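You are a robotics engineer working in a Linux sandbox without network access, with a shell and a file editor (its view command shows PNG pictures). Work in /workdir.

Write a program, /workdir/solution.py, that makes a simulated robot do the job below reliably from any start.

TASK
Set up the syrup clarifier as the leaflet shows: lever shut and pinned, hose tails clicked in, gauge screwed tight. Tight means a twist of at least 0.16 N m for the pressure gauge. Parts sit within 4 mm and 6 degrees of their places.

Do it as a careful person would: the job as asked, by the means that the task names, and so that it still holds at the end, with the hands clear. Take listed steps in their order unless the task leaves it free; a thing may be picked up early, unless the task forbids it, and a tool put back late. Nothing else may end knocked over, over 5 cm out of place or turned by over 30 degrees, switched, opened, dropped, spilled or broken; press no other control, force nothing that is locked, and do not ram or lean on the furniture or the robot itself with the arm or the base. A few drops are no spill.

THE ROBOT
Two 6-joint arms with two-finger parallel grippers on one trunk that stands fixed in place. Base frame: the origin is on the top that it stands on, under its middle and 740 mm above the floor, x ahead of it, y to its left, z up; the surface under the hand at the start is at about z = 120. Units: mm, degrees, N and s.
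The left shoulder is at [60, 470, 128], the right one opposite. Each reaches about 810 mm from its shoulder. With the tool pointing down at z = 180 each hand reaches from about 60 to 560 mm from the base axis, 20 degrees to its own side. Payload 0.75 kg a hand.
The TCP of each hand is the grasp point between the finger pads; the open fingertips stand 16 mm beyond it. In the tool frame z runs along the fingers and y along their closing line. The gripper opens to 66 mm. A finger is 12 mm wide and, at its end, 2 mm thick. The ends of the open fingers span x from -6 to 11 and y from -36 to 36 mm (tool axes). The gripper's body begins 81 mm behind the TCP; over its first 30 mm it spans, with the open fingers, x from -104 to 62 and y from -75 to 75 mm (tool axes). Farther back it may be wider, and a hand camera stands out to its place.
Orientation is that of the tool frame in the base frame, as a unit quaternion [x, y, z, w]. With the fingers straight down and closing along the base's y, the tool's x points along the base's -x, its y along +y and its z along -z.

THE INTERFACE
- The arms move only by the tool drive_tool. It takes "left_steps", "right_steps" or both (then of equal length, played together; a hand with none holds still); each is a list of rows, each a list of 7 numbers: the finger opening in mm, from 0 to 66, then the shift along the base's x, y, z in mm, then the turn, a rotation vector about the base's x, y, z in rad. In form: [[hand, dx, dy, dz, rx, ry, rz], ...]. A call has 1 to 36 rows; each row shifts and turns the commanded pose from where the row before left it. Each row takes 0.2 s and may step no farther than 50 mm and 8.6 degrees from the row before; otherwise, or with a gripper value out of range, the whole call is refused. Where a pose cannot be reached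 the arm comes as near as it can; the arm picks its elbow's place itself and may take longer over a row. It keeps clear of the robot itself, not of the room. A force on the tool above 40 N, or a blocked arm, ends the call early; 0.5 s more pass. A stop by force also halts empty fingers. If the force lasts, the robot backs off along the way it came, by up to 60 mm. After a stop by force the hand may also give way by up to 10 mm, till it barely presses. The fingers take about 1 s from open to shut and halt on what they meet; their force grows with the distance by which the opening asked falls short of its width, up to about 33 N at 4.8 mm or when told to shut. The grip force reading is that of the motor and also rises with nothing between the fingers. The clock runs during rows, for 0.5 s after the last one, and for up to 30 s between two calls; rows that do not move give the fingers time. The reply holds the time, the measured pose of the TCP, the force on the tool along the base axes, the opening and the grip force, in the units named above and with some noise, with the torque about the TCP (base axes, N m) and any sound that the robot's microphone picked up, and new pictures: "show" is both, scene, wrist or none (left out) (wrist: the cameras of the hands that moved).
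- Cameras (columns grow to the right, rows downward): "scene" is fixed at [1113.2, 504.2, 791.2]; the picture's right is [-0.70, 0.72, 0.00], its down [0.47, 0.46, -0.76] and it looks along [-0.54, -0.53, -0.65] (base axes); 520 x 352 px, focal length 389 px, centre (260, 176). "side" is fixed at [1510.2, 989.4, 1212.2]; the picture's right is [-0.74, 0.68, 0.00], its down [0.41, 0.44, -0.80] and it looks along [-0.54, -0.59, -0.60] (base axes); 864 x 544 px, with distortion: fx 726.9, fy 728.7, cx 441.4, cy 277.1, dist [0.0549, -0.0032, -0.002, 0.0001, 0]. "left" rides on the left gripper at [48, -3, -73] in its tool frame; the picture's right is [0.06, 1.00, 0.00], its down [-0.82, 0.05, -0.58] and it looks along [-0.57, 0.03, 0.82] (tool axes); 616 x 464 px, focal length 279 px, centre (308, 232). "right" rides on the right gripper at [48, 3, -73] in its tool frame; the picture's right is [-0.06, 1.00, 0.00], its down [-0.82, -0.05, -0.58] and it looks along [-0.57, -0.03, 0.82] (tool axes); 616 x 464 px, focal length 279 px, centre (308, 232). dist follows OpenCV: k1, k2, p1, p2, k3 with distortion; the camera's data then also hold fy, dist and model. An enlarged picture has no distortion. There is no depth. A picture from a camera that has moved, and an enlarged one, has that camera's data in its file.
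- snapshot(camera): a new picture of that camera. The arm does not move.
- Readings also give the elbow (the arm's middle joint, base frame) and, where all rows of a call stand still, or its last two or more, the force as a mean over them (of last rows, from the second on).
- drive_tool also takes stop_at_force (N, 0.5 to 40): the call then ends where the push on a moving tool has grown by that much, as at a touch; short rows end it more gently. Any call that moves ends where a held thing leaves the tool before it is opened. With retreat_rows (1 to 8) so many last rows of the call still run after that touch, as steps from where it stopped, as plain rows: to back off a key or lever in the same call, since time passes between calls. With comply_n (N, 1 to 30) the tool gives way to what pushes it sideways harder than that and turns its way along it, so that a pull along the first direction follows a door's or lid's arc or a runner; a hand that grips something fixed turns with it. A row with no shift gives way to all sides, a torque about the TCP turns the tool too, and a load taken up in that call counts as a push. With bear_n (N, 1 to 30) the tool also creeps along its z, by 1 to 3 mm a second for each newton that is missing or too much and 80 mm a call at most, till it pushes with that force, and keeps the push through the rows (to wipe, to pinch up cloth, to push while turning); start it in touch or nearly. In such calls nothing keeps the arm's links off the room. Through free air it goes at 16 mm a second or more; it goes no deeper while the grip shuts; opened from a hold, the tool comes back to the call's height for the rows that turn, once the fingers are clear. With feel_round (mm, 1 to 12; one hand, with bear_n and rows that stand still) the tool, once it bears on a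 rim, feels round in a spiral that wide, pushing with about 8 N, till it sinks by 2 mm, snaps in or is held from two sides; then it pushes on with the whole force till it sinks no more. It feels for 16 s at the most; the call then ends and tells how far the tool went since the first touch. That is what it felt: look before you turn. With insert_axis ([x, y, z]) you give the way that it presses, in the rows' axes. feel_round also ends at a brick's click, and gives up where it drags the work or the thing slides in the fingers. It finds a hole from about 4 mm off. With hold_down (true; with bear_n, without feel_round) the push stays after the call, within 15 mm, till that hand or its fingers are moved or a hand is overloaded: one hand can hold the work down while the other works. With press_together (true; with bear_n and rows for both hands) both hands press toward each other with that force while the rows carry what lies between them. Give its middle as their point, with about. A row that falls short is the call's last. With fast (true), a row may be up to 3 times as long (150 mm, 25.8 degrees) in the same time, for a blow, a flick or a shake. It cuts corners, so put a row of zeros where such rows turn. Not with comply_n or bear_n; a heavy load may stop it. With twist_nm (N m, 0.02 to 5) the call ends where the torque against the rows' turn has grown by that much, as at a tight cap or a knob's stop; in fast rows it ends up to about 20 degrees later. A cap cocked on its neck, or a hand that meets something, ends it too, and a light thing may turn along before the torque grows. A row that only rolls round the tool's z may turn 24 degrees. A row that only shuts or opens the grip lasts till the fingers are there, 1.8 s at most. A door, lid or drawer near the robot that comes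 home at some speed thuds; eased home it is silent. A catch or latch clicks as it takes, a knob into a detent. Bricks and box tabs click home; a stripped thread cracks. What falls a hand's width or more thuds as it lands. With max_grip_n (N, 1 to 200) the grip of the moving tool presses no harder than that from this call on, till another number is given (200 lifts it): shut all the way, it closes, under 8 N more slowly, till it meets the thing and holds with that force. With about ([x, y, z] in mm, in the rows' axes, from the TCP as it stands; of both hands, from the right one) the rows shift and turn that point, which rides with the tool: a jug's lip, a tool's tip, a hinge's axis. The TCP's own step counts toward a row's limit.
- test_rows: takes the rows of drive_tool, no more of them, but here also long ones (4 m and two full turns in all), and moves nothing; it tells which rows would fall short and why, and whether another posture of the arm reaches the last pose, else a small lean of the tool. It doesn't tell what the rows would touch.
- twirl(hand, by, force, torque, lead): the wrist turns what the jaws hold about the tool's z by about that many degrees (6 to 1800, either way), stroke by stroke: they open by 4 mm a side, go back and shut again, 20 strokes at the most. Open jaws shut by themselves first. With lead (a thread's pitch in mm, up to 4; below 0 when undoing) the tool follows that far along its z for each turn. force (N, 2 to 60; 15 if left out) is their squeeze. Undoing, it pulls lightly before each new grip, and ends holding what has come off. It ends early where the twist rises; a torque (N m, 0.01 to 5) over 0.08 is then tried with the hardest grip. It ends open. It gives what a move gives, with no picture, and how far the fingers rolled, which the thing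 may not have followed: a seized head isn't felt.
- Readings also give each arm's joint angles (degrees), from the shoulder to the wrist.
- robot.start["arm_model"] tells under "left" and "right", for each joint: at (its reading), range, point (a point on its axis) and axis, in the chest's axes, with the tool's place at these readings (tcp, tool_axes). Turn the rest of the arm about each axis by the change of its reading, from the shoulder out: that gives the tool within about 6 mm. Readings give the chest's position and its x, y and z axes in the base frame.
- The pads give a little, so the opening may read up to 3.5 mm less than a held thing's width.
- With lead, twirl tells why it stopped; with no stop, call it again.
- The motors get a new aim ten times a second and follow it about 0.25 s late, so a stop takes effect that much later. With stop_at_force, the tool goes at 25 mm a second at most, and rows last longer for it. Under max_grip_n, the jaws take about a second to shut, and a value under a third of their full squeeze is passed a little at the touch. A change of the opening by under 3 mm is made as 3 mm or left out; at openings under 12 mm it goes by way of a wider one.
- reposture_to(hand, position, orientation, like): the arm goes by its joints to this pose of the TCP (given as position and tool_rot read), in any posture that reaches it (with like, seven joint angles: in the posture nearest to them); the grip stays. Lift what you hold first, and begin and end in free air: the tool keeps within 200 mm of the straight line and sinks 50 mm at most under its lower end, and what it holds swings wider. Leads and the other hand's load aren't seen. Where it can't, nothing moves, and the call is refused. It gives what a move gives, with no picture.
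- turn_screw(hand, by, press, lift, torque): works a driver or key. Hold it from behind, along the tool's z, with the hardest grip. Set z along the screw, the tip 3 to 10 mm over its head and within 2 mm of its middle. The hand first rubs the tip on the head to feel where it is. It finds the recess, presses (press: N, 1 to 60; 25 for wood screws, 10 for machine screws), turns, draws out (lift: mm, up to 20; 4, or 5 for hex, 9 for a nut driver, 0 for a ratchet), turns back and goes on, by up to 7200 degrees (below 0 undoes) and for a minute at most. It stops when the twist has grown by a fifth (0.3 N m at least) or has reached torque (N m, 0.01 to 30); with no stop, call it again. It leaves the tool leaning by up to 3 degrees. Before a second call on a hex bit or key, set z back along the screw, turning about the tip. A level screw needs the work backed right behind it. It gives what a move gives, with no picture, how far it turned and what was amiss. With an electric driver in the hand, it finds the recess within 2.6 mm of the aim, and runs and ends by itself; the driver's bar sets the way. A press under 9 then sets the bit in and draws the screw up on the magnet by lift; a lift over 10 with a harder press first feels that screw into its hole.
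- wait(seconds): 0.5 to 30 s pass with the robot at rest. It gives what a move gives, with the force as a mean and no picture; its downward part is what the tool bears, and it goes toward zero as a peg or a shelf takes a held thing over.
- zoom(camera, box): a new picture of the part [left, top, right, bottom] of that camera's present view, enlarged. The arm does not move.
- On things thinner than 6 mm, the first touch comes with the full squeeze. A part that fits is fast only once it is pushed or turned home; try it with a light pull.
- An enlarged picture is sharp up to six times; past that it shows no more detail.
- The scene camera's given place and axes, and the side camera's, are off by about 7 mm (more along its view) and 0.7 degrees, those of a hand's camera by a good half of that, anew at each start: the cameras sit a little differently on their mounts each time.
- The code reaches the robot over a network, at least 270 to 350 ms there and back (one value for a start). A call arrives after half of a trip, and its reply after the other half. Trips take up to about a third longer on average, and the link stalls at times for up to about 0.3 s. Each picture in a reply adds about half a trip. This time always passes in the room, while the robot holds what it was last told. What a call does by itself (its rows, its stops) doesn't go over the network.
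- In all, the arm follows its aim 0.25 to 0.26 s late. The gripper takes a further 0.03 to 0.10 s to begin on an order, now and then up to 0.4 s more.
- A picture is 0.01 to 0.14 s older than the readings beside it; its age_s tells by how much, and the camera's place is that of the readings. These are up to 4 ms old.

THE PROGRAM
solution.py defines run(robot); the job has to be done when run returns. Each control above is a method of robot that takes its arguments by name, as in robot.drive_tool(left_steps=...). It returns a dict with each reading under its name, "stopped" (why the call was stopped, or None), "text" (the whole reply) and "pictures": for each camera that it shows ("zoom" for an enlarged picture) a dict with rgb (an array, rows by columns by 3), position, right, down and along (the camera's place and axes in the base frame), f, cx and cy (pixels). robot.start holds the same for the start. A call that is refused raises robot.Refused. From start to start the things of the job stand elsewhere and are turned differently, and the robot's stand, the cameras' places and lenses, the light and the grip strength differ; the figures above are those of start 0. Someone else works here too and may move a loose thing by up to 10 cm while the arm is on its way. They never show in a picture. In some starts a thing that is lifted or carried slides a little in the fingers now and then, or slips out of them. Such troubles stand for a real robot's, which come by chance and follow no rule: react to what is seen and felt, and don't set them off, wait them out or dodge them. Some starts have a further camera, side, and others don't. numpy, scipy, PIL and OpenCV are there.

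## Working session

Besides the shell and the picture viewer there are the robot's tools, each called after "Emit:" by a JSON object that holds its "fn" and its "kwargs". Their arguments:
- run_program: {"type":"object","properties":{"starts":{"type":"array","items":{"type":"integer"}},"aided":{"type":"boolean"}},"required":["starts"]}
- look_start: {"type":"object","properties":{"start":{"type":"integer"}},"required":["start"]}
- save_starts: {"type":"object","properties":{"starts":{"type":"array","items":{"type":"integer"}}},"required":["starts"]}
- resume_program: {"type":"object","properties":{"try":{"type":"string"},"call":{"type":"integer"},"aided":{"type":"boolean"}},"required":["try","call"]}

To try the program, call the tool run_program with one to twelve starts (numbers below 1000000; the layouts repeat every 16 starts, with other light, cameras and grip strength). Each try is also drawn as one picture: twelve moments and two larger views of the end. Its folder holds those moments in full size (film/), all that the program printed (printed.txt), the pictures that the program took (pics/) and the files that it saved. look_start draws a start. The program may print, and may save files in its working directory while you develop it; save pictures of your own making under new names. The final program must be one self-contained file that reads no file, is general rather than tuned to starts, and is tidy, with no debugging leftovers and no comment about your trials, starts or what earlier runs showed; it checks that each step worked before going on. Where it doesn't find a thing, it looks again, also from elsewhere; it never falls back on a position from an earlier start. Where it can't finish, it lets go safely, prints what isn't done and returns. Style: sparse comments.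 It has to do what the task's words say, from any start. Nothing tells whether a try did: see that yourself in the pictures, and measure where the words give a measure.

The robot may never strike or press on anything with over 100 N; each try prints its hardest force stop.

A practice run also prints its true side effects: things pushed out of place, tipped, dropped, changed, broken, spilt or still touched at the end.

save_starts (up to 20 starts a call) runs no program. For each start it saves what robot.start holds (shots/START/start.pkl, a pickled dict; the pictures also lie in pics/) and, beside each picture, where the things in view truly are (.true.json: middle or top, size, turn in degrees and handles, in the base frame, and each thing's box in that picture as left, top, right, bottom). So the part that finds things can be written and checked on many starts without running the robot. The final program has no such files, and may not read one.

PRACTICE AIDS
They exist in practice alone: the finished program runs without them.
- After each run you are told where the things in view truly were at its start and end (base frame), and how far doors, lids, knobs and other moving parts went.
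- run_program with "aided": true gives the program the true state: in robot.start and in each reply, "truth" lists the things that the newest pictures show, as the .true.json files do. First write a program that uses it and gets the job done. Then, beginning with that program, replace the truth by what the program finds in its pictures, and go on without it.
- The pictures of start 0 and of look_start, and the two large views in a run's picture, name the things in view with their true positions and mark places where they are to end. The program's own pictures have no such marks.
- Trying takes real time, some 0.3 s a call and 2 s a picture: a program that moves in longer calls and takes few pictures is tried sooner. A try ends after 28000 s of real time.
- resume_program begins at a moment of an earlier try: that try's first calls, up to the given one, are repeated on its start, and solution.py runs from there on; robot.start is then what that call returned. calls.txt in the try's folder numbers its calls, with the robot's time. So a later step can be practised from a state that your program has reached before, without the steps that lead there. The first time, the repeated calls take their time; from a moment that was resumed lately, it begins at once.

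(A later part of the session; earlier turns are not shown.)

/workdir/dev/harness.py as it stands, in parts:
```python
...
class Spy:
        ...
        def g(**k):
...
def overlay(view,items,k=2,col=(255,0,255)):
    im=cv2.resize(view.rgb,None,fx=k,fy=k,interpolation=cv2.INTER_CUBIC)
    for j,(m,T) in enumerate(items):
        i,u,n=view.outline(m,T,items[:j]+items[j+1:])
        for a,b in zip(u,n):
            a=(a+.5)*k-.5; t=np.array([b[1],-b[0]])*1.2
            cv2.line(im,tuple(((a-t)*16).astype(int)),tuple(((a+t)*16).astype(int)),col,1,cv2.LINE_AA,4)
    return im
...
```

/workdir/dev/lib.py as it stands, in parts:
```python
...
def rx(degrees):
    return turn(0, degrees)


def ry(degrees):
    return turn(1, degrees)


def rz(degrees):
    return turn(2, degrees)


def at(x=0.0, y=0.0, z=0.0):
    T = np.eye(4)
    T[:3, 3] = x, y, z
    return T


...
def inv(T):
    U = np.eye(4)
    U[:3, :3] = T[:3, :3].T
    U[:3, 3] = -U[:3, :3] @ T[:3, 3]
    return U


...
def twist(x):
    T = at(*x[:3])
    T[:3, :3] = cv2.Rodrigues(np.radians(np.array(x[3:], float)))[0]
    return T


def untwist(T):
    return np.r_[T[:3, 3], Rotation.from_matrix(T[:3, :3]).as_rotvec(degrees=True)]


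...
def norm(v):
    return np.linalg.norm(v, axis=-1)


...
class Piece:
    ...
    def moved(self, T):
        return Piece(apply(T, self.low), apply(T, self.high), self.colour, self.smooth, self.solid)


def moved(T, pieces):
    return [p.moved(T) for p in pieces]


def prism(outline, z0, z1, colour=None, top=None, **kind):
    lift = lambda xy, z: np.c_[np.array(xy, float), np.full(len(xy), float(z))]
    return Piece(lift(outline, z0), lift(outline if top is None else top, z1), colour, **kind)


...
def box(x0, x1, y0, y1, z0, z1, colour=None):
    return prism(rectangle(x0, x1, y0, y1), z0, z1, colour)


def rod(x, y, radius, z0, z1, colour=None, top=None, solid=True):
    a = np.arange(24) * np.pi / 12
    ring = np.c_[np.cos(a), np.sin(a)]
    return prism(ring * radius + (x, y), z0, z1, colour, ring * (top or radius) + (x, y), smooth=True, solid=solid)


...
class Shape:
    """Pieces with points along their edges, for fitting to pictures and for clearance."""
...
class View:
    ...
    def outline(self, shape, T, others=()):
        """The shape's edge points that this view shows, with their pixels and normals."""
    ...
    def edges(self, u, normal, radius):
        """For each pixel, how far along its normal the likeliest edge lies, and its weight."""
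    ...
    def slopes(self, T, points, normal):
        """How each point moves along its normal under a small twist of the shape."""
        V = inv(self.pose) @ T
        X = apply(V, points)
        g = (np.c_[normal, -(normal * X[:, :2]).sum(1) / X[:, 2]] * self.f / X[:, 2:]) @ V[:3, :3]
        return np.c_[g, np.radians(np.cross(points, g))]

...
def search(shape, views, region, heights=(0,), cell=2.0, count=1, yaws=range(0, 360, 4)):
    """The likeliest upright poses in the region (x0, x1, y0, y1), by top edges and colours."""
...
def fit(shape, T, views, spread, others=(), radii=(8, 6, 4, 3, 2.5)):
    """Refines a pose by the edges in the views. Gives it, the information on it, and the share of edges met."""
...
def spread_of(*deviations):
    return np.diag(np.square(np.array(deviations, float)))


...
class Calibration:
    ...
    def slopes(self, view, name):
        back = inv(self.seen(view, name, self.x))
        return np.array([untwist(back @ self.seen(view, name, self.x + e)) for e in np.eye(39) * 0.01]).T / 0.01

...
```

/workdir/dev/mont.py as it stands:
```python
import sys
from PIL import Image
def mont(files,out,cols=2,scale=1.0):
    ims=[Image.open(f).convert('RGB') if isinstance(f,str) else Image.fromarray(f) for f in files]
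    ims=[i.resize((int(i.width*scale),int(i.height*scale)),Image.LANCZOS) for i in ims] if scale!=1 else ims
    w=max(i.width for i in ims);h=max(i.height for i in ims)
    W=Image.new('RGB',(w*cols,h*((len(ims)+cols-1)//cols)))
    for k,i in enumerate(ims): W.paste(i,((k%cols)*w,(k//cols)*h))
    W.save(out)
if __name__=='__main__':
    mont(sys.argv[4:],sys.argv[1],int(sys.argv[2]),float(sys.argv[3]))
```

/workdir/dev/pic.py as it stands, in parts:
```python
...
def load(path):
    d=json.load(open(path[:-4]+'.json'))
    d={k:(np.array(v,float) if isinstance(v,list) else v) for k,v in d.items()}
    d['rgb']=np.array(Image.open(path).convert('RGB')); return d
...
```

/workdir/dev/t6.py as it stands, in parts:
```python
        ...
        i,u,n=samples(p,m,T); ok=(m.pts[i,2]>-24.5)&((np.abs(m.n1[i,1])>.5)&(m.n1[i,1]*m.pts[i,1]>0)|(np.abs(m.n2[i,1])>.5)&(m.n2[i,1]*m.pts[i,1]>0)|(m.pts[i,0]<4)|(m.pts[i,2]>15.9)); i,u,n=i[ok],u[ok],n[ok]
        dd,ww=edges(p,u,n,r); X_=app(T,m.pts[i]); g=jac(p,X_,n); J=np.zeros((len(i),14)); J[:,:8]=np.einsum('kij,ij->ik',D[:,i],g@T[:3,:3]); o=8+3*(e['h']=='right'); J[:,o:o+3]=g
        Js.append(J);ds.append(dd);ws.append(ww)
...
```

View /workdir/pics/m.png

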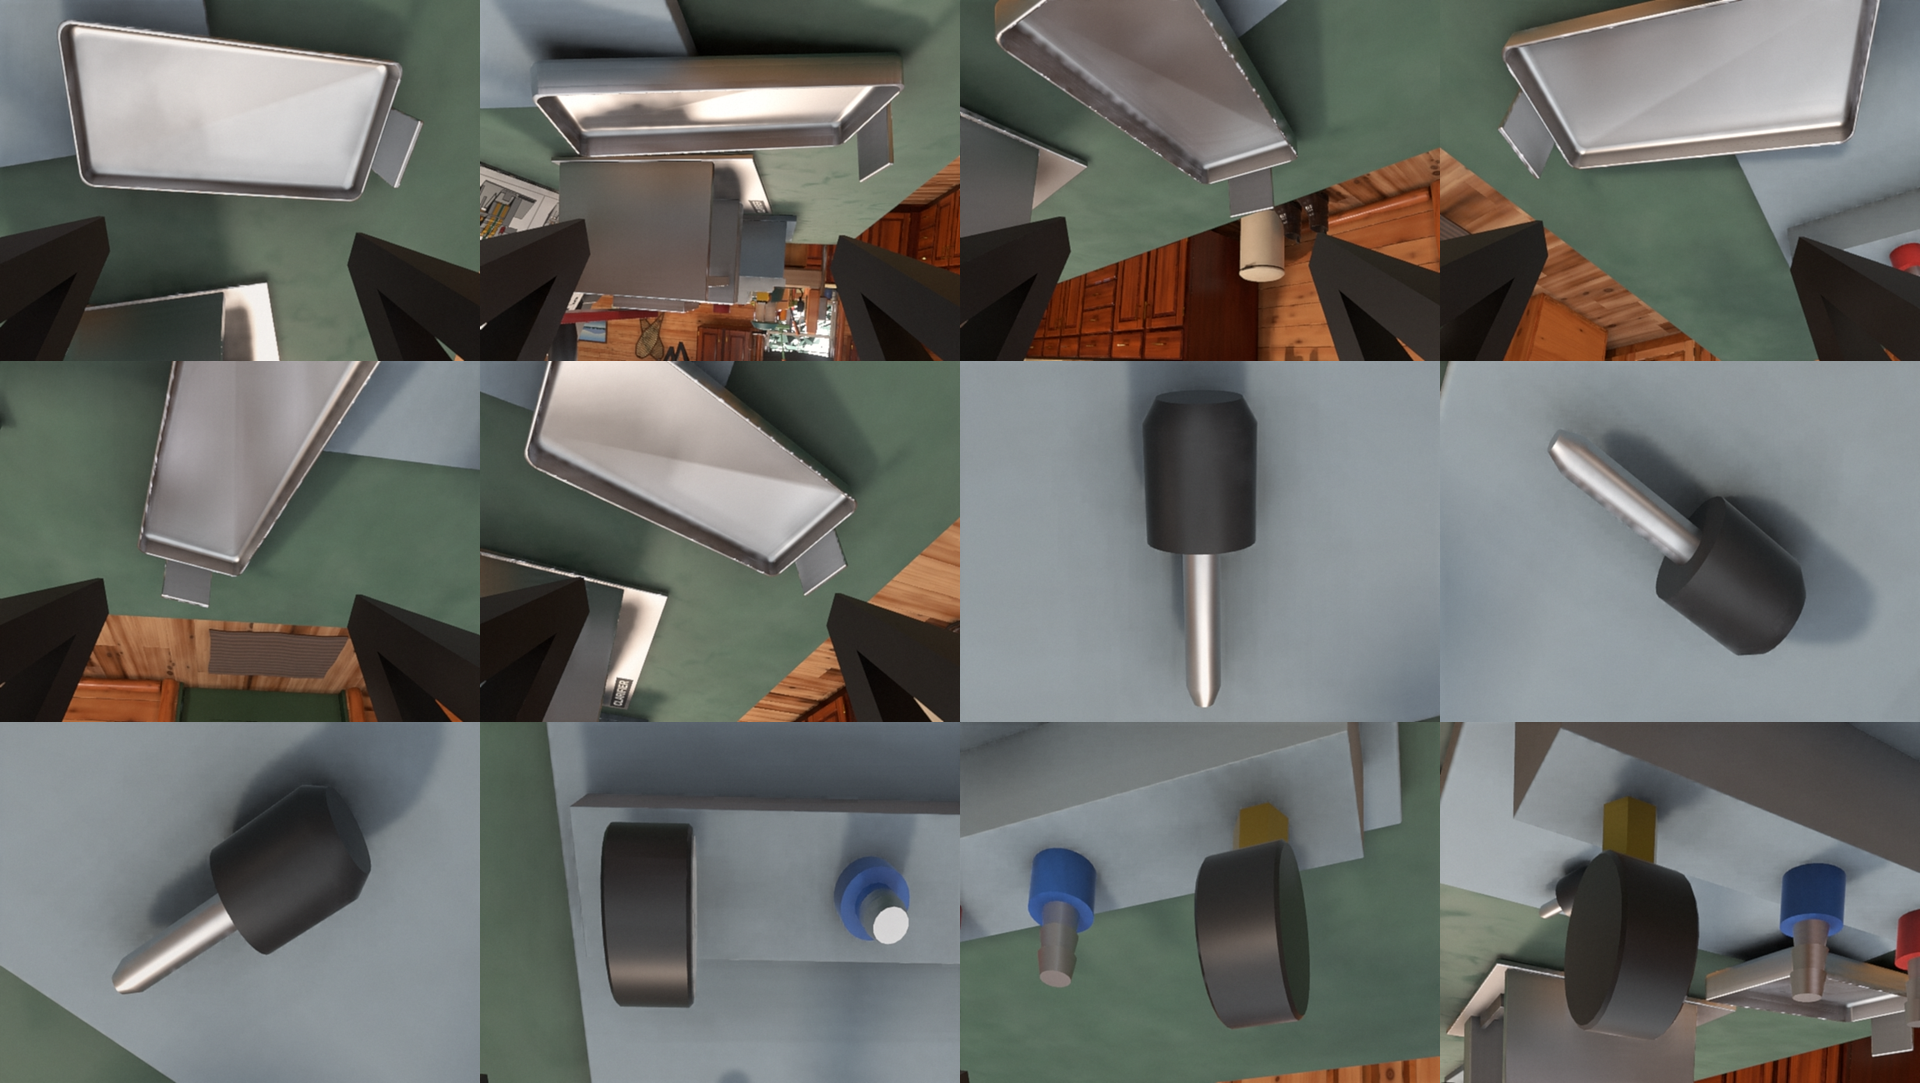

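```bash
cd /workdir; cat > dev/dims.py <<'EOF'
from harness import *
from scipy.spatial import cKDTree
from mont import mont
np.set_printoptions(suppress=True,linewidth=200,precision=2)
def dims(build,d,T,views,step=1.,radii=(14,10,8,6,5,4,3,3,2.5,2.5),others=(),fixed=(),prior=1.,pose_sd=(5,5,5,3,3,3),viewsd=(.5,.5,.5,.1,.1,.1)):
    d=dict(d); K=[k for k in d if k not in fixed]; n=len(K)
    for r in radii:
        S=Shape(build(**d),step); D=[]
        for k in K:
            S2=Shape(build(**{**d,k:d[k]+.02}),step); j=cKDTree(S2.points).query(S.points)[1]; dd=(S2.points[j]-S.points)/.02
            dd[norm(dd)>60]=0; dd-=S.along*(dd*S.along).sum(1)[:,None]; dd[norm(dd)>3]=0; D.append(dd)
        D=np.array(D); Js=[];ms=[];ws=[]
        for vi,v in enumerate(views):
            i,u,nn=v.outline(S,T,others); g=v.slopes(T,S.points[i],nn); m,w=v.edges(u,nn,r)
            J=np.zeros((len(i),n+6+6*len(views))); J[:,:n]=np.einsum('kij,ij->ik',D[:,i],g[:,:3]); J[:,n:n+6]=g; J[:,n+6+6*vi:n+12+6*vi]=g
            Js.append(J);ms.append(m);ws.append(w/r**2*2)
        J=np.concatenate(Js);m=np.concatenate(ms);w=np.concatenate(ws);x=np.zeros(J.shape[1])
        pr=np.diag(1/np.r_[[prior]*n,pose_sd,np.tile(viewsd,len(views))]**2)
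        for _ in range(6):
            W=w/(1+((m-J@x)/(.3*r))**2)**2; x=np.linalg.solve(J.T@(J*W[:,None])+pr,J.T@(W*m))
        for k,e in zip(K,x): d[k]+=e
        for vi,v in enumerate(views): v.pose=T@twist(-x[n+6+6*vi:n+12+6*vi])@inv(T)@v.pose
        T=T@twist(x[n:n+6])
    print({k:round(float(v),1) for k,v in d.items()},np.mean((np.abs(m-J@x)<1)&(w>0)).round(2),untwist(T))
    return d,T,Shape(build(**d),step)
EOF
cat > dev/t14.py <<'EOF'
from dims import *
V,tray=pickle.load(open('runs/012_start5/views.pkl','rb'))
def pan(w=33.5,l=75,h=14,t=1.3,c=3,tw=14,t0=75,t1=78,th=40):
    o=[(-w+c,-l),(w-c,-l),(w,-l+c),(w,l-c),(w-c,l),(-w+c,l),(-w,l-c),(-w,-l+c)]
    return [prism(o,0,h,smooth=True),box(-tw,tw,-t1,-t0,2,th)]
vs=[v for n,v in V if n=='pan']
S=Shape(pan()); print([(s,untwist(T)) for s,T in search(S,vs[:1],(500,620,170,290),heights=(6,),count=2,cell=1.5)])
T=search(S,vs[:1],(500,620,170,290),heights=(6,),count=1,cell=1.5)[0][1]
best=max((fit(S,T@rx(a),vs,spread_of(5,5,5,3,2,3),radii=(20,14,10,8,6,4)) for a in (-7,0,7)),key=lambda f:f[2]); print(best[2])
d,T,S=dims(pan,dict(w=33.5,l=75,h=14,c=3,tw=14,t0=75,t1=78,th=40),best[0],vs,2.)
out=[overlay(v,[(S,T)],1) for v in vs]
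def pin(r=8,h=14,top=18,r1=6.3,s=2.8,l=20,tip=24,r2=1.6):
    return [rod(0,0,r2,-tip,-l,top=s),rod(0,0,s,-l,0),rod(0,0,r,0,h),rod(0,0,r,h,top,top=r1)]
vs=[v for n,v in V if n=='pin']; S=Shape(pin(),1.)
best=max((fit(S,at(388,267,19)@rz(a)@ry(90),vs,spread_of(5,5,5,8,8,.1),radii=(30,20,14,10,8,6,4)) for a in range(0,360,20)),key=lambda f:f[2]); print(best[2])
d,T,S=dims(pin,dict(r=8,h=14,top=18,r1=6.3,s=2.8,l=20,tip=24,r2=1.6),best[0],vs,.7,pose_sd=(5,5,5,3,3,.01))
out+=[overlay(v,[(S,T)],1) for v in vs]
def tr(kx=20,ky=101,kz=41.3,ry_=-35.4,ly=15,gy=75,cr=9.6,cz=14.4,n=4.8,nz=22,b=5.6,bz=28.5,b1=4.6,tz=35,gr=21,gz=34,t0=-10,t1=10,hx=7.5):
    P=[box(-146,38.6,-111,111,0,11),box(-kx,kx,-ky,ky,11,kz)]
    for y in (ry_,ly): P+=moved(at(0,y,kz),[rod(0,0,cr,0,cz),rod(0,0,n,cz,nz),rod(0,0,b,nz,bz,top=b1),rod(0,0,b,bz,tz,top=b1)])
    a=np.arange(6)*np.pi/3
    return P+moved(at(0,gy,kz),[prism(np.c_[np.cos(a),np.sin(a)]*hx,0,15),rod(0,0,gr,t0,t1).moved(at(z=gz)@rx(90))])
import inspect
vs=[v for n,v in V if n=='gauge']
d,T,S=dims(tr,{k:p.default for k,p in inspect.signature(tr).parameters.items()},tray,vs,1.,fixed=('ry_','kz'),pose_sd=(2,2,2,.1,.1,1),radii=(10,8,6,5,4,3,3,2.5,2.5))
out+=[overlay(v,[(S,T)],1) for v in vs]
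mont(out,'pics/m.png',4,.78)
EOF
python3 dev/t14.py && echo ok
```

```text
[(1.356207251548767, array([557. , 225.5,   6. ,   0. ,   0. ,  72. ])), (1.2531659603118896, array([ 554. ,  225.5,    6. ,   -0. ,   -0. , -108. ]))]
0.7770576798444588
{'w': 33.4, 'l': 75.4, 'h': 12.6, 'c': 3.9, 'tw': 15.0, 't0': 75.8, 't1': 78.1, 'th': 38.6} 0.88 [556.23 223.48  10.32   5.21   5.48  71.47]
0.5390625
{'r': 8.1, 'h': 15.2, 'top': 18.3, 'r1': 6.0, 's': 2.8, 'l': 21.2, 'tip': 24.3, 'r2': 1.6} 0.76 [388.08 268.22  18.65 -56.29  76.8   56.1 ]
{'kx': 20.2, 'ky': 100.9, 'kz': 41.3, 'ry_': -35.4, 'ly': 15.2, 'gy': 75.9, 'cr': 9.5, 'cz': 14.2, 'n': 5.6, 'nz': 21.7, 'b': 5.6, 'bz': 28.3, 'b1': 4.5, 'tz': 35.5, 'gr': 20.9, 'gz': 34.4, 't0': -9.7, 't1': 10.0, 'hx': 7.0} 0.72 [449.86 371.3   -0.5   -0.13   0.01  86.62]
ok
```

View /workdir/pics/m.png

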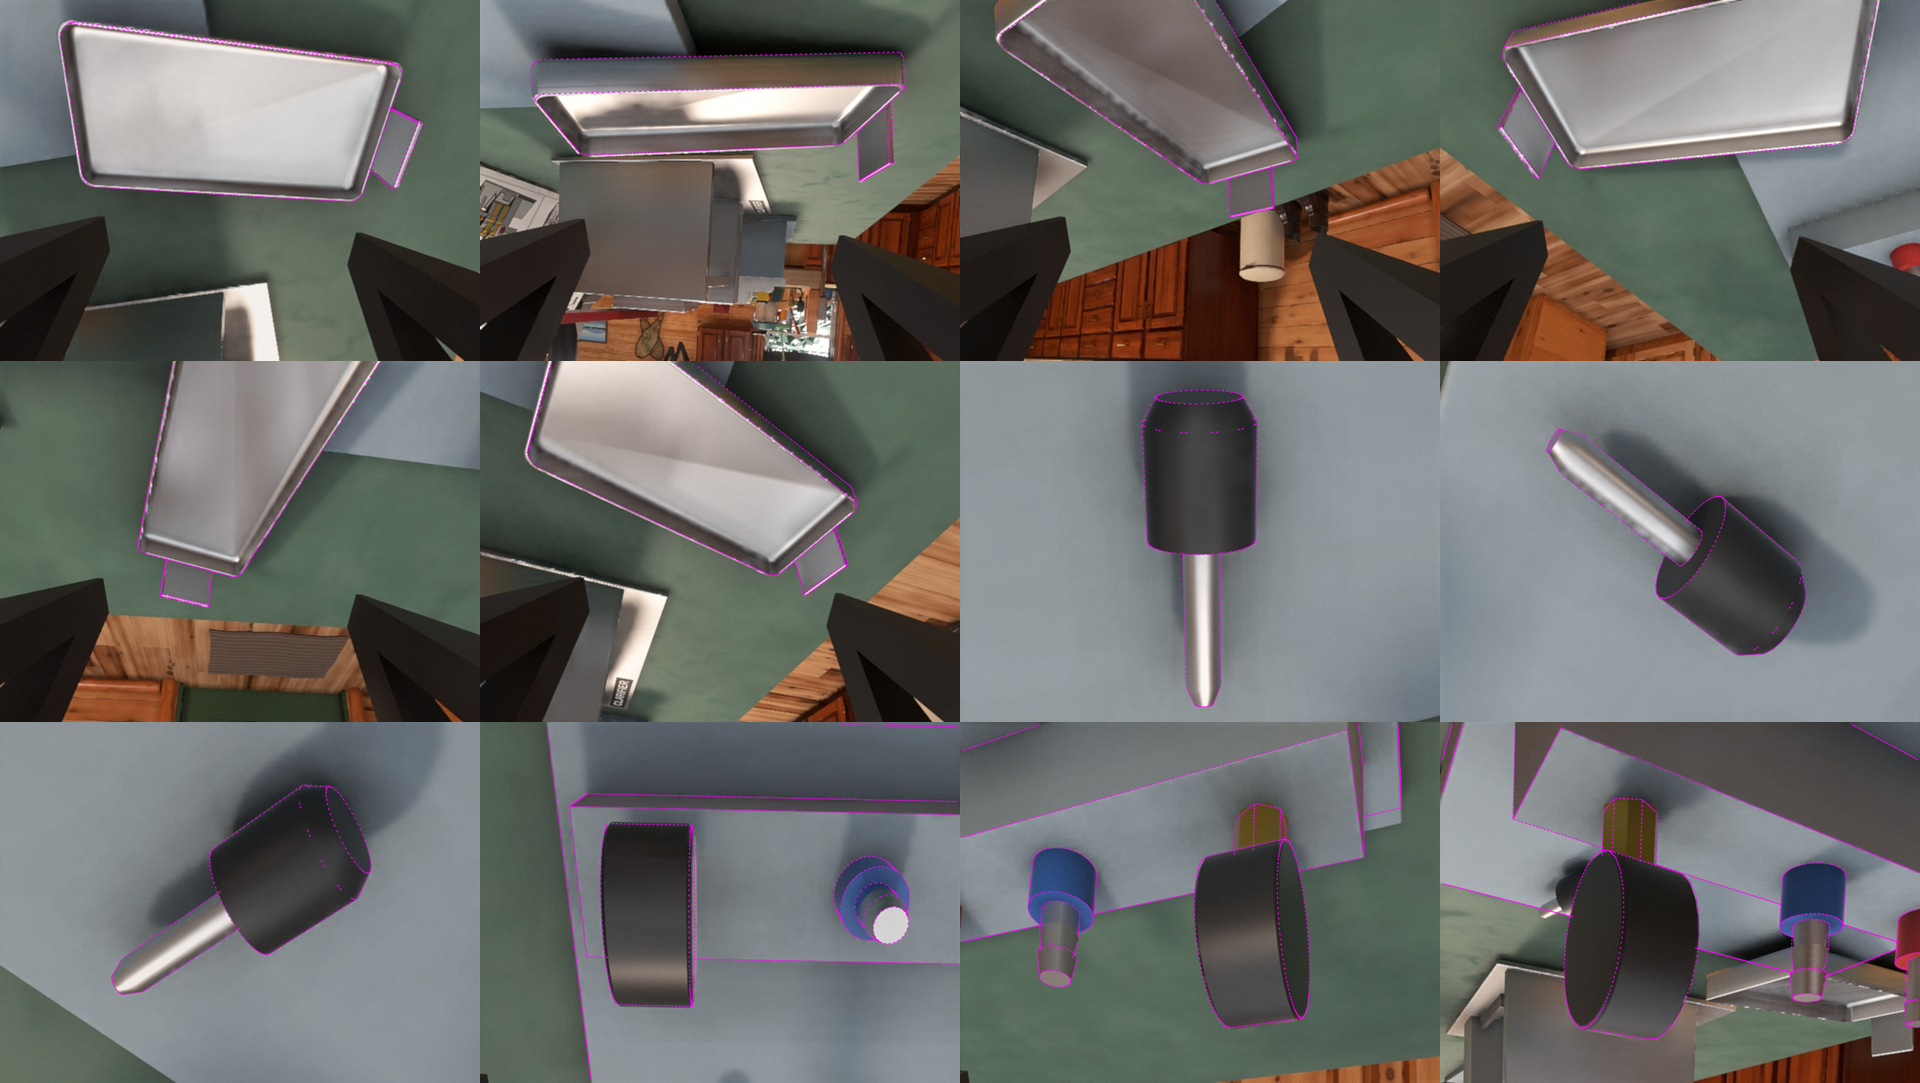

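```bash
cd /workdir; ls; ls src dev; cat src/a_geometry.py src/b_things.py
```

```text
dev
notes_starts.txt
pics
runs
shots
solution.py
src
start0
dev:
__pycache__
ba.py
build.py
cal.pkl
dims.py
ex.py
geo.py
harness.py
kin.py
lib.py
meas.pkl
models0.py
mont.py
pic.py
press_fit.pkl
t1.py
t10.py
t11.py
t12.py
t13.py
t14.py
t2.py
t3.py
t4.py
t5.py
t6.py
t7.py
t8.py
t9.py

src:
a_geometry.py
b_things.py
c_vision.py
d_arms.py
e_cell.py
z_trace.py
"""Sets up the syrup clarifier: pan, plate stack, lever, pin, hose tails and gauge."""
import itertools

import cv2
import numpy as np
from scipy.spatial.transform import Rotation

# ---------------------------------------------------------------- poses (mm, degrees)


def turn(axis, degrees):
    c, s = np.cos(np.radians(degrees)), np.sin(np.radians(degrees))
    i, j = (axis + 1) % 3, (axis + 2) % 3
    T = np.eye(4)
    T[i, i], T[i, j], T[j, i], T[j, j] = c, -s, s, c
    return T


def rx(degrees):
    return turn(0, degrees)


def ry(degrees):
    return turn(1, degrees)


def rz(degrees):
    return turn(2, degrees)


def at(x=0.0, y=0.0, z=0.0):
    T = np.eye(4)
    T[:3, 3] = x, y, z
    return T


def flat(x, y, yaw):
    return at(x, y) @ rz(yaw)


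def inv(T):
    U = np.eye(4)
    U[:3, :3] = T[:3, :3].T
    U[:3, 3] = -U[:3, :3] @ T[:3, 3]
    return U


def apply(T, points):
    return np.asarray(points, float) @ T[:3, :3].T + T[:3, 3]


def twist(x):
    T = at(*x[:3])
    T[:3, :3] = cv2.Rodrigues(np.radians(np.array(x[3:], float)))[0]
    return T


def untwist(T):
    return np.r_[T[:3, 3], Rotation.from_matrix(T[:3, :3]).as_rotvec(degrees=True)]


def wrap(degrees):
    return (degrees + 180) % 360 - 180


def bearing(v):
    return np.degrees(np.arctan2(v[1], v[0]))


def yaw_of(T):
    return bearing(T[:3, 0])


def tilt_of(T):
    return np.degrees(np.arccos(np.clip(T[2, 2], -1, 1)))


def norm(v):
    return np.linalg.norm(v, axis=-1)


def between(A, B, s):
    x = untwist(inv(A) @ B)
    return A @ twist(x * s)


def leaning(azimuth, tilt, roll=0.0):
    """Fingers down, leant toward the azimuth; with roll 0 the camera is on the lower side."""
    return rz(azimuth) @ ry(180 - tilt) @ rz(roll)


# ---------------------------------------------------------------- shapes


class Piece:
    """A convex solid between two polygons, or only the mouth of a hole."""

    def __init__(self, low, high, colour=None, smooth=False, solid=True):
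        self.low, self.high, self.colour, self.smooth, self.solid = low, high, colour, smooth, solid

    def moved(self, T):
        return Piece(apply(T, self.low), apply(T, self.high), self.colour, self.smooth, self.solid)


def moved(T, pieces):
    return [p.moved(T) for p in pieces]


def prism(outline, z0, z1, colour=None, top=None, **kind):
    lift = lambda xy, z: np.c_[np.array(xy, float), np.full(len(xy), float(z))]
    return Piece(lift(outline, z0), lift(outline if top is None else top, z1), colour, **kind)


def rectangle(x0, x1, y0, y1):
    return [(x0, y0), (x1, y0), (x1, y1), (x0, y1)]


def box(x0, x1, y0, y1, z0, z1, colour=None):
    return prism(rectangle(x0, x1, y0, y1), z0, z1, colour)


def rod(x, y, radius, z0, z1, colour=None, top=None, solid=True):
    a = np.arange(24) * np.pi / 12
    ring = np.c_[np.cos(a), np.sin(a)]
    return prism(ring * radius + (x, y), z0, z1, colour, ring * (top or radius) + (x, y), smooth=True, solid=solid)


def hole(x, y, radius, z):
    return rod(x, y, radius, z - 1, z, solid=False)


class Shape:
    """Pieces with points along their edges, for fitting to pictures and for clearance."""
    SIDES = 14

    def __init__(self, pieces, step=2.5):
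        self.pieces = pieces
        edges, planes = [], []
        for p in pieces:
            low2, high2 = np.roll(p.low, -1, 0), np.roll(p.high, -1, 0)
            side = np.cross(low2 - p.low, p.high - p.low)
            side /= norm(side)[:, None]
            up = np.cross(p.high[1] - p.high[0], p.high[2] - p.high[1])
            up = np.tile(up / norm(up), (len(side), 1))
            no = np.zeros((len(side), 1))
            edges.append(np.c_[p.high, high2, side, up, no, no + p.solid])
            if p.solid:
                edges.append(np.c_[p.low, low2, side, -up, no, no + 1])
                edges.append(np.c_[p.low, p.high, side, np.roll(side, 1, 0), no + p.smooth, no + 1])
                k = 2 if len(side) > 12 else 1
                out = np.cross(np.roll(p.low, -k, 0) - p.low, p.high - p.low)[::k]
                out = np.r_[out / norm(out)[:, None], up[:1], -up[:1]]
                faces = np.c_[out, (out * np.r_[p.low[::k], p.high[:1], p.low[:1]]).sum(1)]
                planes.append(faces[np.arange(self.SIDES) % len(faces)])
        self.planes = np.concatenate(planes).astype(np.float32)
        edges = np.concatenate(edges)
        span = edges[:, 3:6] - edges[:, :3]
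        count = np.maximum(1, np.round(norm(span) / step)).astype(int)
        e, span = np.repeat(edges, count, 0), np.repeat(span, count, 0)
        points = e[:, :3] + span * np.concatenate([(np.arange(n) + 0.5) / n for n in count])[:, None]
        a, b, smooth = e[:, 6:9], e[:, 9:12], e[:, 12] > 0
        in1, in2, in3 = (self.distance(points + 0.4 * v) < 0 for v in (a - b, b - a, a + b))
        keep = np.where(smooth, ~in3, (~in1 & ~in2) | ((in1 ^ in2) & in3)) | (e[:, 13] == 0)
        self.points, self.along = points[keep], (span / norm(span)[:, None])[keep]
        self.face1, self.face2, self.smooth = a[keep], b[keep], smooth[keep]
        self.skin = self.points[np.unique((self.points // 5).astype(int), axis=0, return_index=True)[1]]
        self.low, self.high = points.min(0), points.max(0)
        self.middle, self.radius = (self.low + self.high) / 2, norm(self.high - self.low) / 2

    def distance(self, points):
        d = points.astype(np.float32) @ self.planes[:, :3].T - self.planes[:, 3]
        return d.reshape(len(points), len(self.planes) // self.SIDES, self.SIDES).max(2).min(1)

    def hides(self, eye, points, margin):
        room = self.planes[:, 3] + np.float32(margin) - self.planes[:, :3] @ eye.astype(np.float32)
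        rate = (points - eye).astype(np.float32) @ self.planes[:, :3].T
        rate[np.abs(rate) < 1e-6] = 1e-6
        t = (room / rate).reshape(len(points), len(self.planes) // self.SIDES, self.SIDES)
        enters = (rate < 0).reshape(t.shape)
        return (np.where(enters, t, 0).max(2) < np.minimum(np.where(enters, 1, t).min(2), 1)).any(1)

    def visible(self, eye):
        f1, f2 = (((eye - self.points) * f).sum(1) > 0 for f in (self.face1, self.face2))
        i = np.flatnonzero(np.where(self.smooth, f1 ^ f2, f1 | f2))
        return i[~self.hides(eye, self.points[i], -0.4)]


def clearance(shape, T, others, limit=25.0):
    """The least gap between a shape and the table or the others, up to the limit."""
    least = min(limit, apply(T, shape.skin)[:, 2].min())
    for other, U in others:
        V = inv(U) @ T
        if norm(apply(V, shape.middle) - other.middle) > shape.radius + other.radius + least:
            continue
        for a, b, W in ((shape, other, V), (other, shape, inv(V))):
            points = apply(W, a.skin)
            near = max(least, 0)
            points = points[((points > b.low - near) & (points < b.high + near)).all(1)]
            if len(points):
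                least = min(least, b.distance(points).min())
    return float(least)


# ---------------------------------------------------------------- the things of the job
# The press: origin under the head's inner face, x from head to cam, y from front to back.

PRESS_MIDDLE = (24.0, -12.5, 0.0)
PIVOT, PIN_HOLE = (104.7, 0.0), (104.7, -36.2)
LEVER_OPEN, LEVER_SHUT, KNOB = 30.0, -90.0, 79.8
SOCKETS = {'red': (-16.4, -50.3), 'blue': (-16.4, 50.3)}
PORT = (-68.5, 0.0)
PRESS = Shape([
    box(-95, 143, -100, 75, 0, 5.2), box(-32, 0, -68, 68, 5.2, 129.4), box(-86, -32, -16.5, 16.5, 103.5, 129.4),
    *(rod(x, y, 10.5, 129.4, 142, colour) for colour, (x, y) in SOCKETS.items()),
    *(hole(x, y, 5.1, 142) for x, y in SOCKETS.values()),
    rod(*PORT, 9.5, 129.4, 139.7, 'yellow'), hole(*PORT, 5.5, 139.7),
    box(134.8, 142.3, -68, 68, 5.2, 117.2), box(94.3, 142.3, -50.2, 14, 118.3, 127.8), hole(*PIN_HOLE, 3.7, 127.8),
    box(0, 134.8, 54.3, 61.7, 94.5, 107), box(0, 134.8, -61.7, -54.3, 94.5, 107),
    rod(*PIVOT, 5, 5.2, 67.7), rod(*PIVOT, 4, 91.7, 118.3),
    prism([(81.2, -49.3), (81.2, 54), (73.6, 54), (73.6, -34.2), (80.2, -49.3)], 5.2, 11.2),
    box(0, 81.2, 54, 59, 5.2, 11.2), box(-90.4, -5.2, -95.4, -77.7, 5.2, 5.65)])
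LEVER = Shape([box(-8.8, 88.6, -9, 9, 131.3, 139, 'red'), hole(36.2, 0, 3.7, 139), rod(0, -8, 22, 67.7, 91.7),
               rod(KNOB, 0, 9.1, 139, 168, top=11.2), rod(KNOB, 0, 11.2, 168, 172.4, top=7)])

# The plates: origin at the middle of the top edge, x across the thickness.
PLATE_KINDS = {'pad': (2, 0, 'white'), 'frame': (8, -29, 'yellow'), 'ribbed': (5, 29, 'green'), 'end': (7, 0, None)}
RACKED = ['pad'] * 4 + ['frame', 'frame', 'ribbed', 'end']
STACK = ['pad', 'frame', 'pad', 'ribbed', 'pad', 'frame', 'pad', 'end']
RACK_TOP, PRESS_TOP = 119.0, 129.6


def plate_pieces(half, tab, colour):
    body = prism([(-40.6, -100), (40.6, -100), (50, -90.6), (50, 0), (-50, 0), (-50, -90.6)], -half, half, colour)
    upright = [body, box(-70, 70, -22.5, -10, -half, half, colour), box(tab - 11, tab + 11, 0, 22, -half, half, colour)]
    return moved(rz(90) @ rx(90), upright)


def rack_slot(i):
    return at(118.8 - 33.6 * i, 0, RACK_TOP)


PLATES = {kind: Shape(plate_pieces(*size)) for kind, size in PLATE_KINDS.items()}
RACK = Shape([box(-150, 150, -78.5, 78.5, 0, 6),
              box(140.3, 146.5, -65.8, 65.8, 6, 96.5), box(-146.5, -140.3, -65.8, 65.8, 6, 96.5),
              box(-140.3, 140.3, 54, 61.5, 84, 96.1), box(-140.3, 140.3, -61.5, -54, 84, 96.1)])

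# The tray: origin under the middle of its block, y toward the gauge.
TRAY = Shape([box(-146, 38.6, -111, 111, 0, 11), box(-20, 20, -101, 101, 11, 41.3), hole(0, -82.8, 3.3, 41.3)])
TRAY_SEATS = {'red': at(0, -35.4, 41.3), 'blue': at(0, 15, 41.3), 'gauge': at(0, 75, 41.3)}

# Tails, gauge and pin: origin where they come to rest on their seat, z up their axis.
TAILS = {colour: Shape([rod(0, 0, 4.5, -11, 0), rod(0, 0, 9.6, 0, 14.4, colour), rod(0, 0, 5, 14.4, 24, top=5.6),
                        rod(0, 0, 5.6, 24, 35.5, top=4.4)], 1.5) for colour in SOCKETS}
GAUGE = Shape([rod(0, 0, 4.5, -8, 0), rod(0, 0, 6.5, 0, 15, 'yellow'),
               rod(0, 0, 20.5, -10, 10, 'black').moved(at(z=34.5) @ rx(90))], 1.5)
PIN = Shape([rod(0, 0, 2, -26, -21, top=3), rod(0, 0, 3, -21, 0), rod(0, 0, 8, 0, 16, 'black')], 1.0)


def hand_shape(width):
    pieces = [prism([(-20, -75), (20, -75), (33, -20), (33, 20), (20, 75), (-20, 75), (-33, 20), (-33, -20)], -102, -77),
              box(-55, 20, -16, 16, -135, -102), rod(0, 0, 36, -235, -130),
              box(-105, -55, -22, 22, -130, -84), box(30, 63, -11, 11, -89, -69)]
    finger = [prism(rectangle(-26, 22, 6.5, 28), -52, 16, top=rectangle(-1.5, 8.5, 0, 1.8)), box(-28, 24, 6.5, 28, -77, -52)]
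    return Shape(pieces + both_fingers(finger, width), 3.0)


def both_fingers(finger, width):
    one = moved(at(y=width / 2), finger)
    return one + [Piece(p.low[::-1] * (1, -1, 1), p.high[::-1] * (1, -1, 1)) for p in one]


def finger_ends(width):
    finger = prism(rectangle(-16.1, 16.5, 4, 20.2), -25, 16, top=rectangle(-1.5, 8.55, 0, 1.75))
    return Shape(both_fingers([finger], width), 1.0)


# The leaflet stands on an easel, its foot along x and its face toward -y.
LEAFLET = Shape([box(-210, 210, -96.5, -90, 0, 1, 'white'), box(-210, 210, 32, 38, 259, 265, 'white'),
                 prism(rectangle(-210, 210, -96.5, 96.5), 0, 265, top=rectangle(-210, 210, 38, 40))], 5.0)
```

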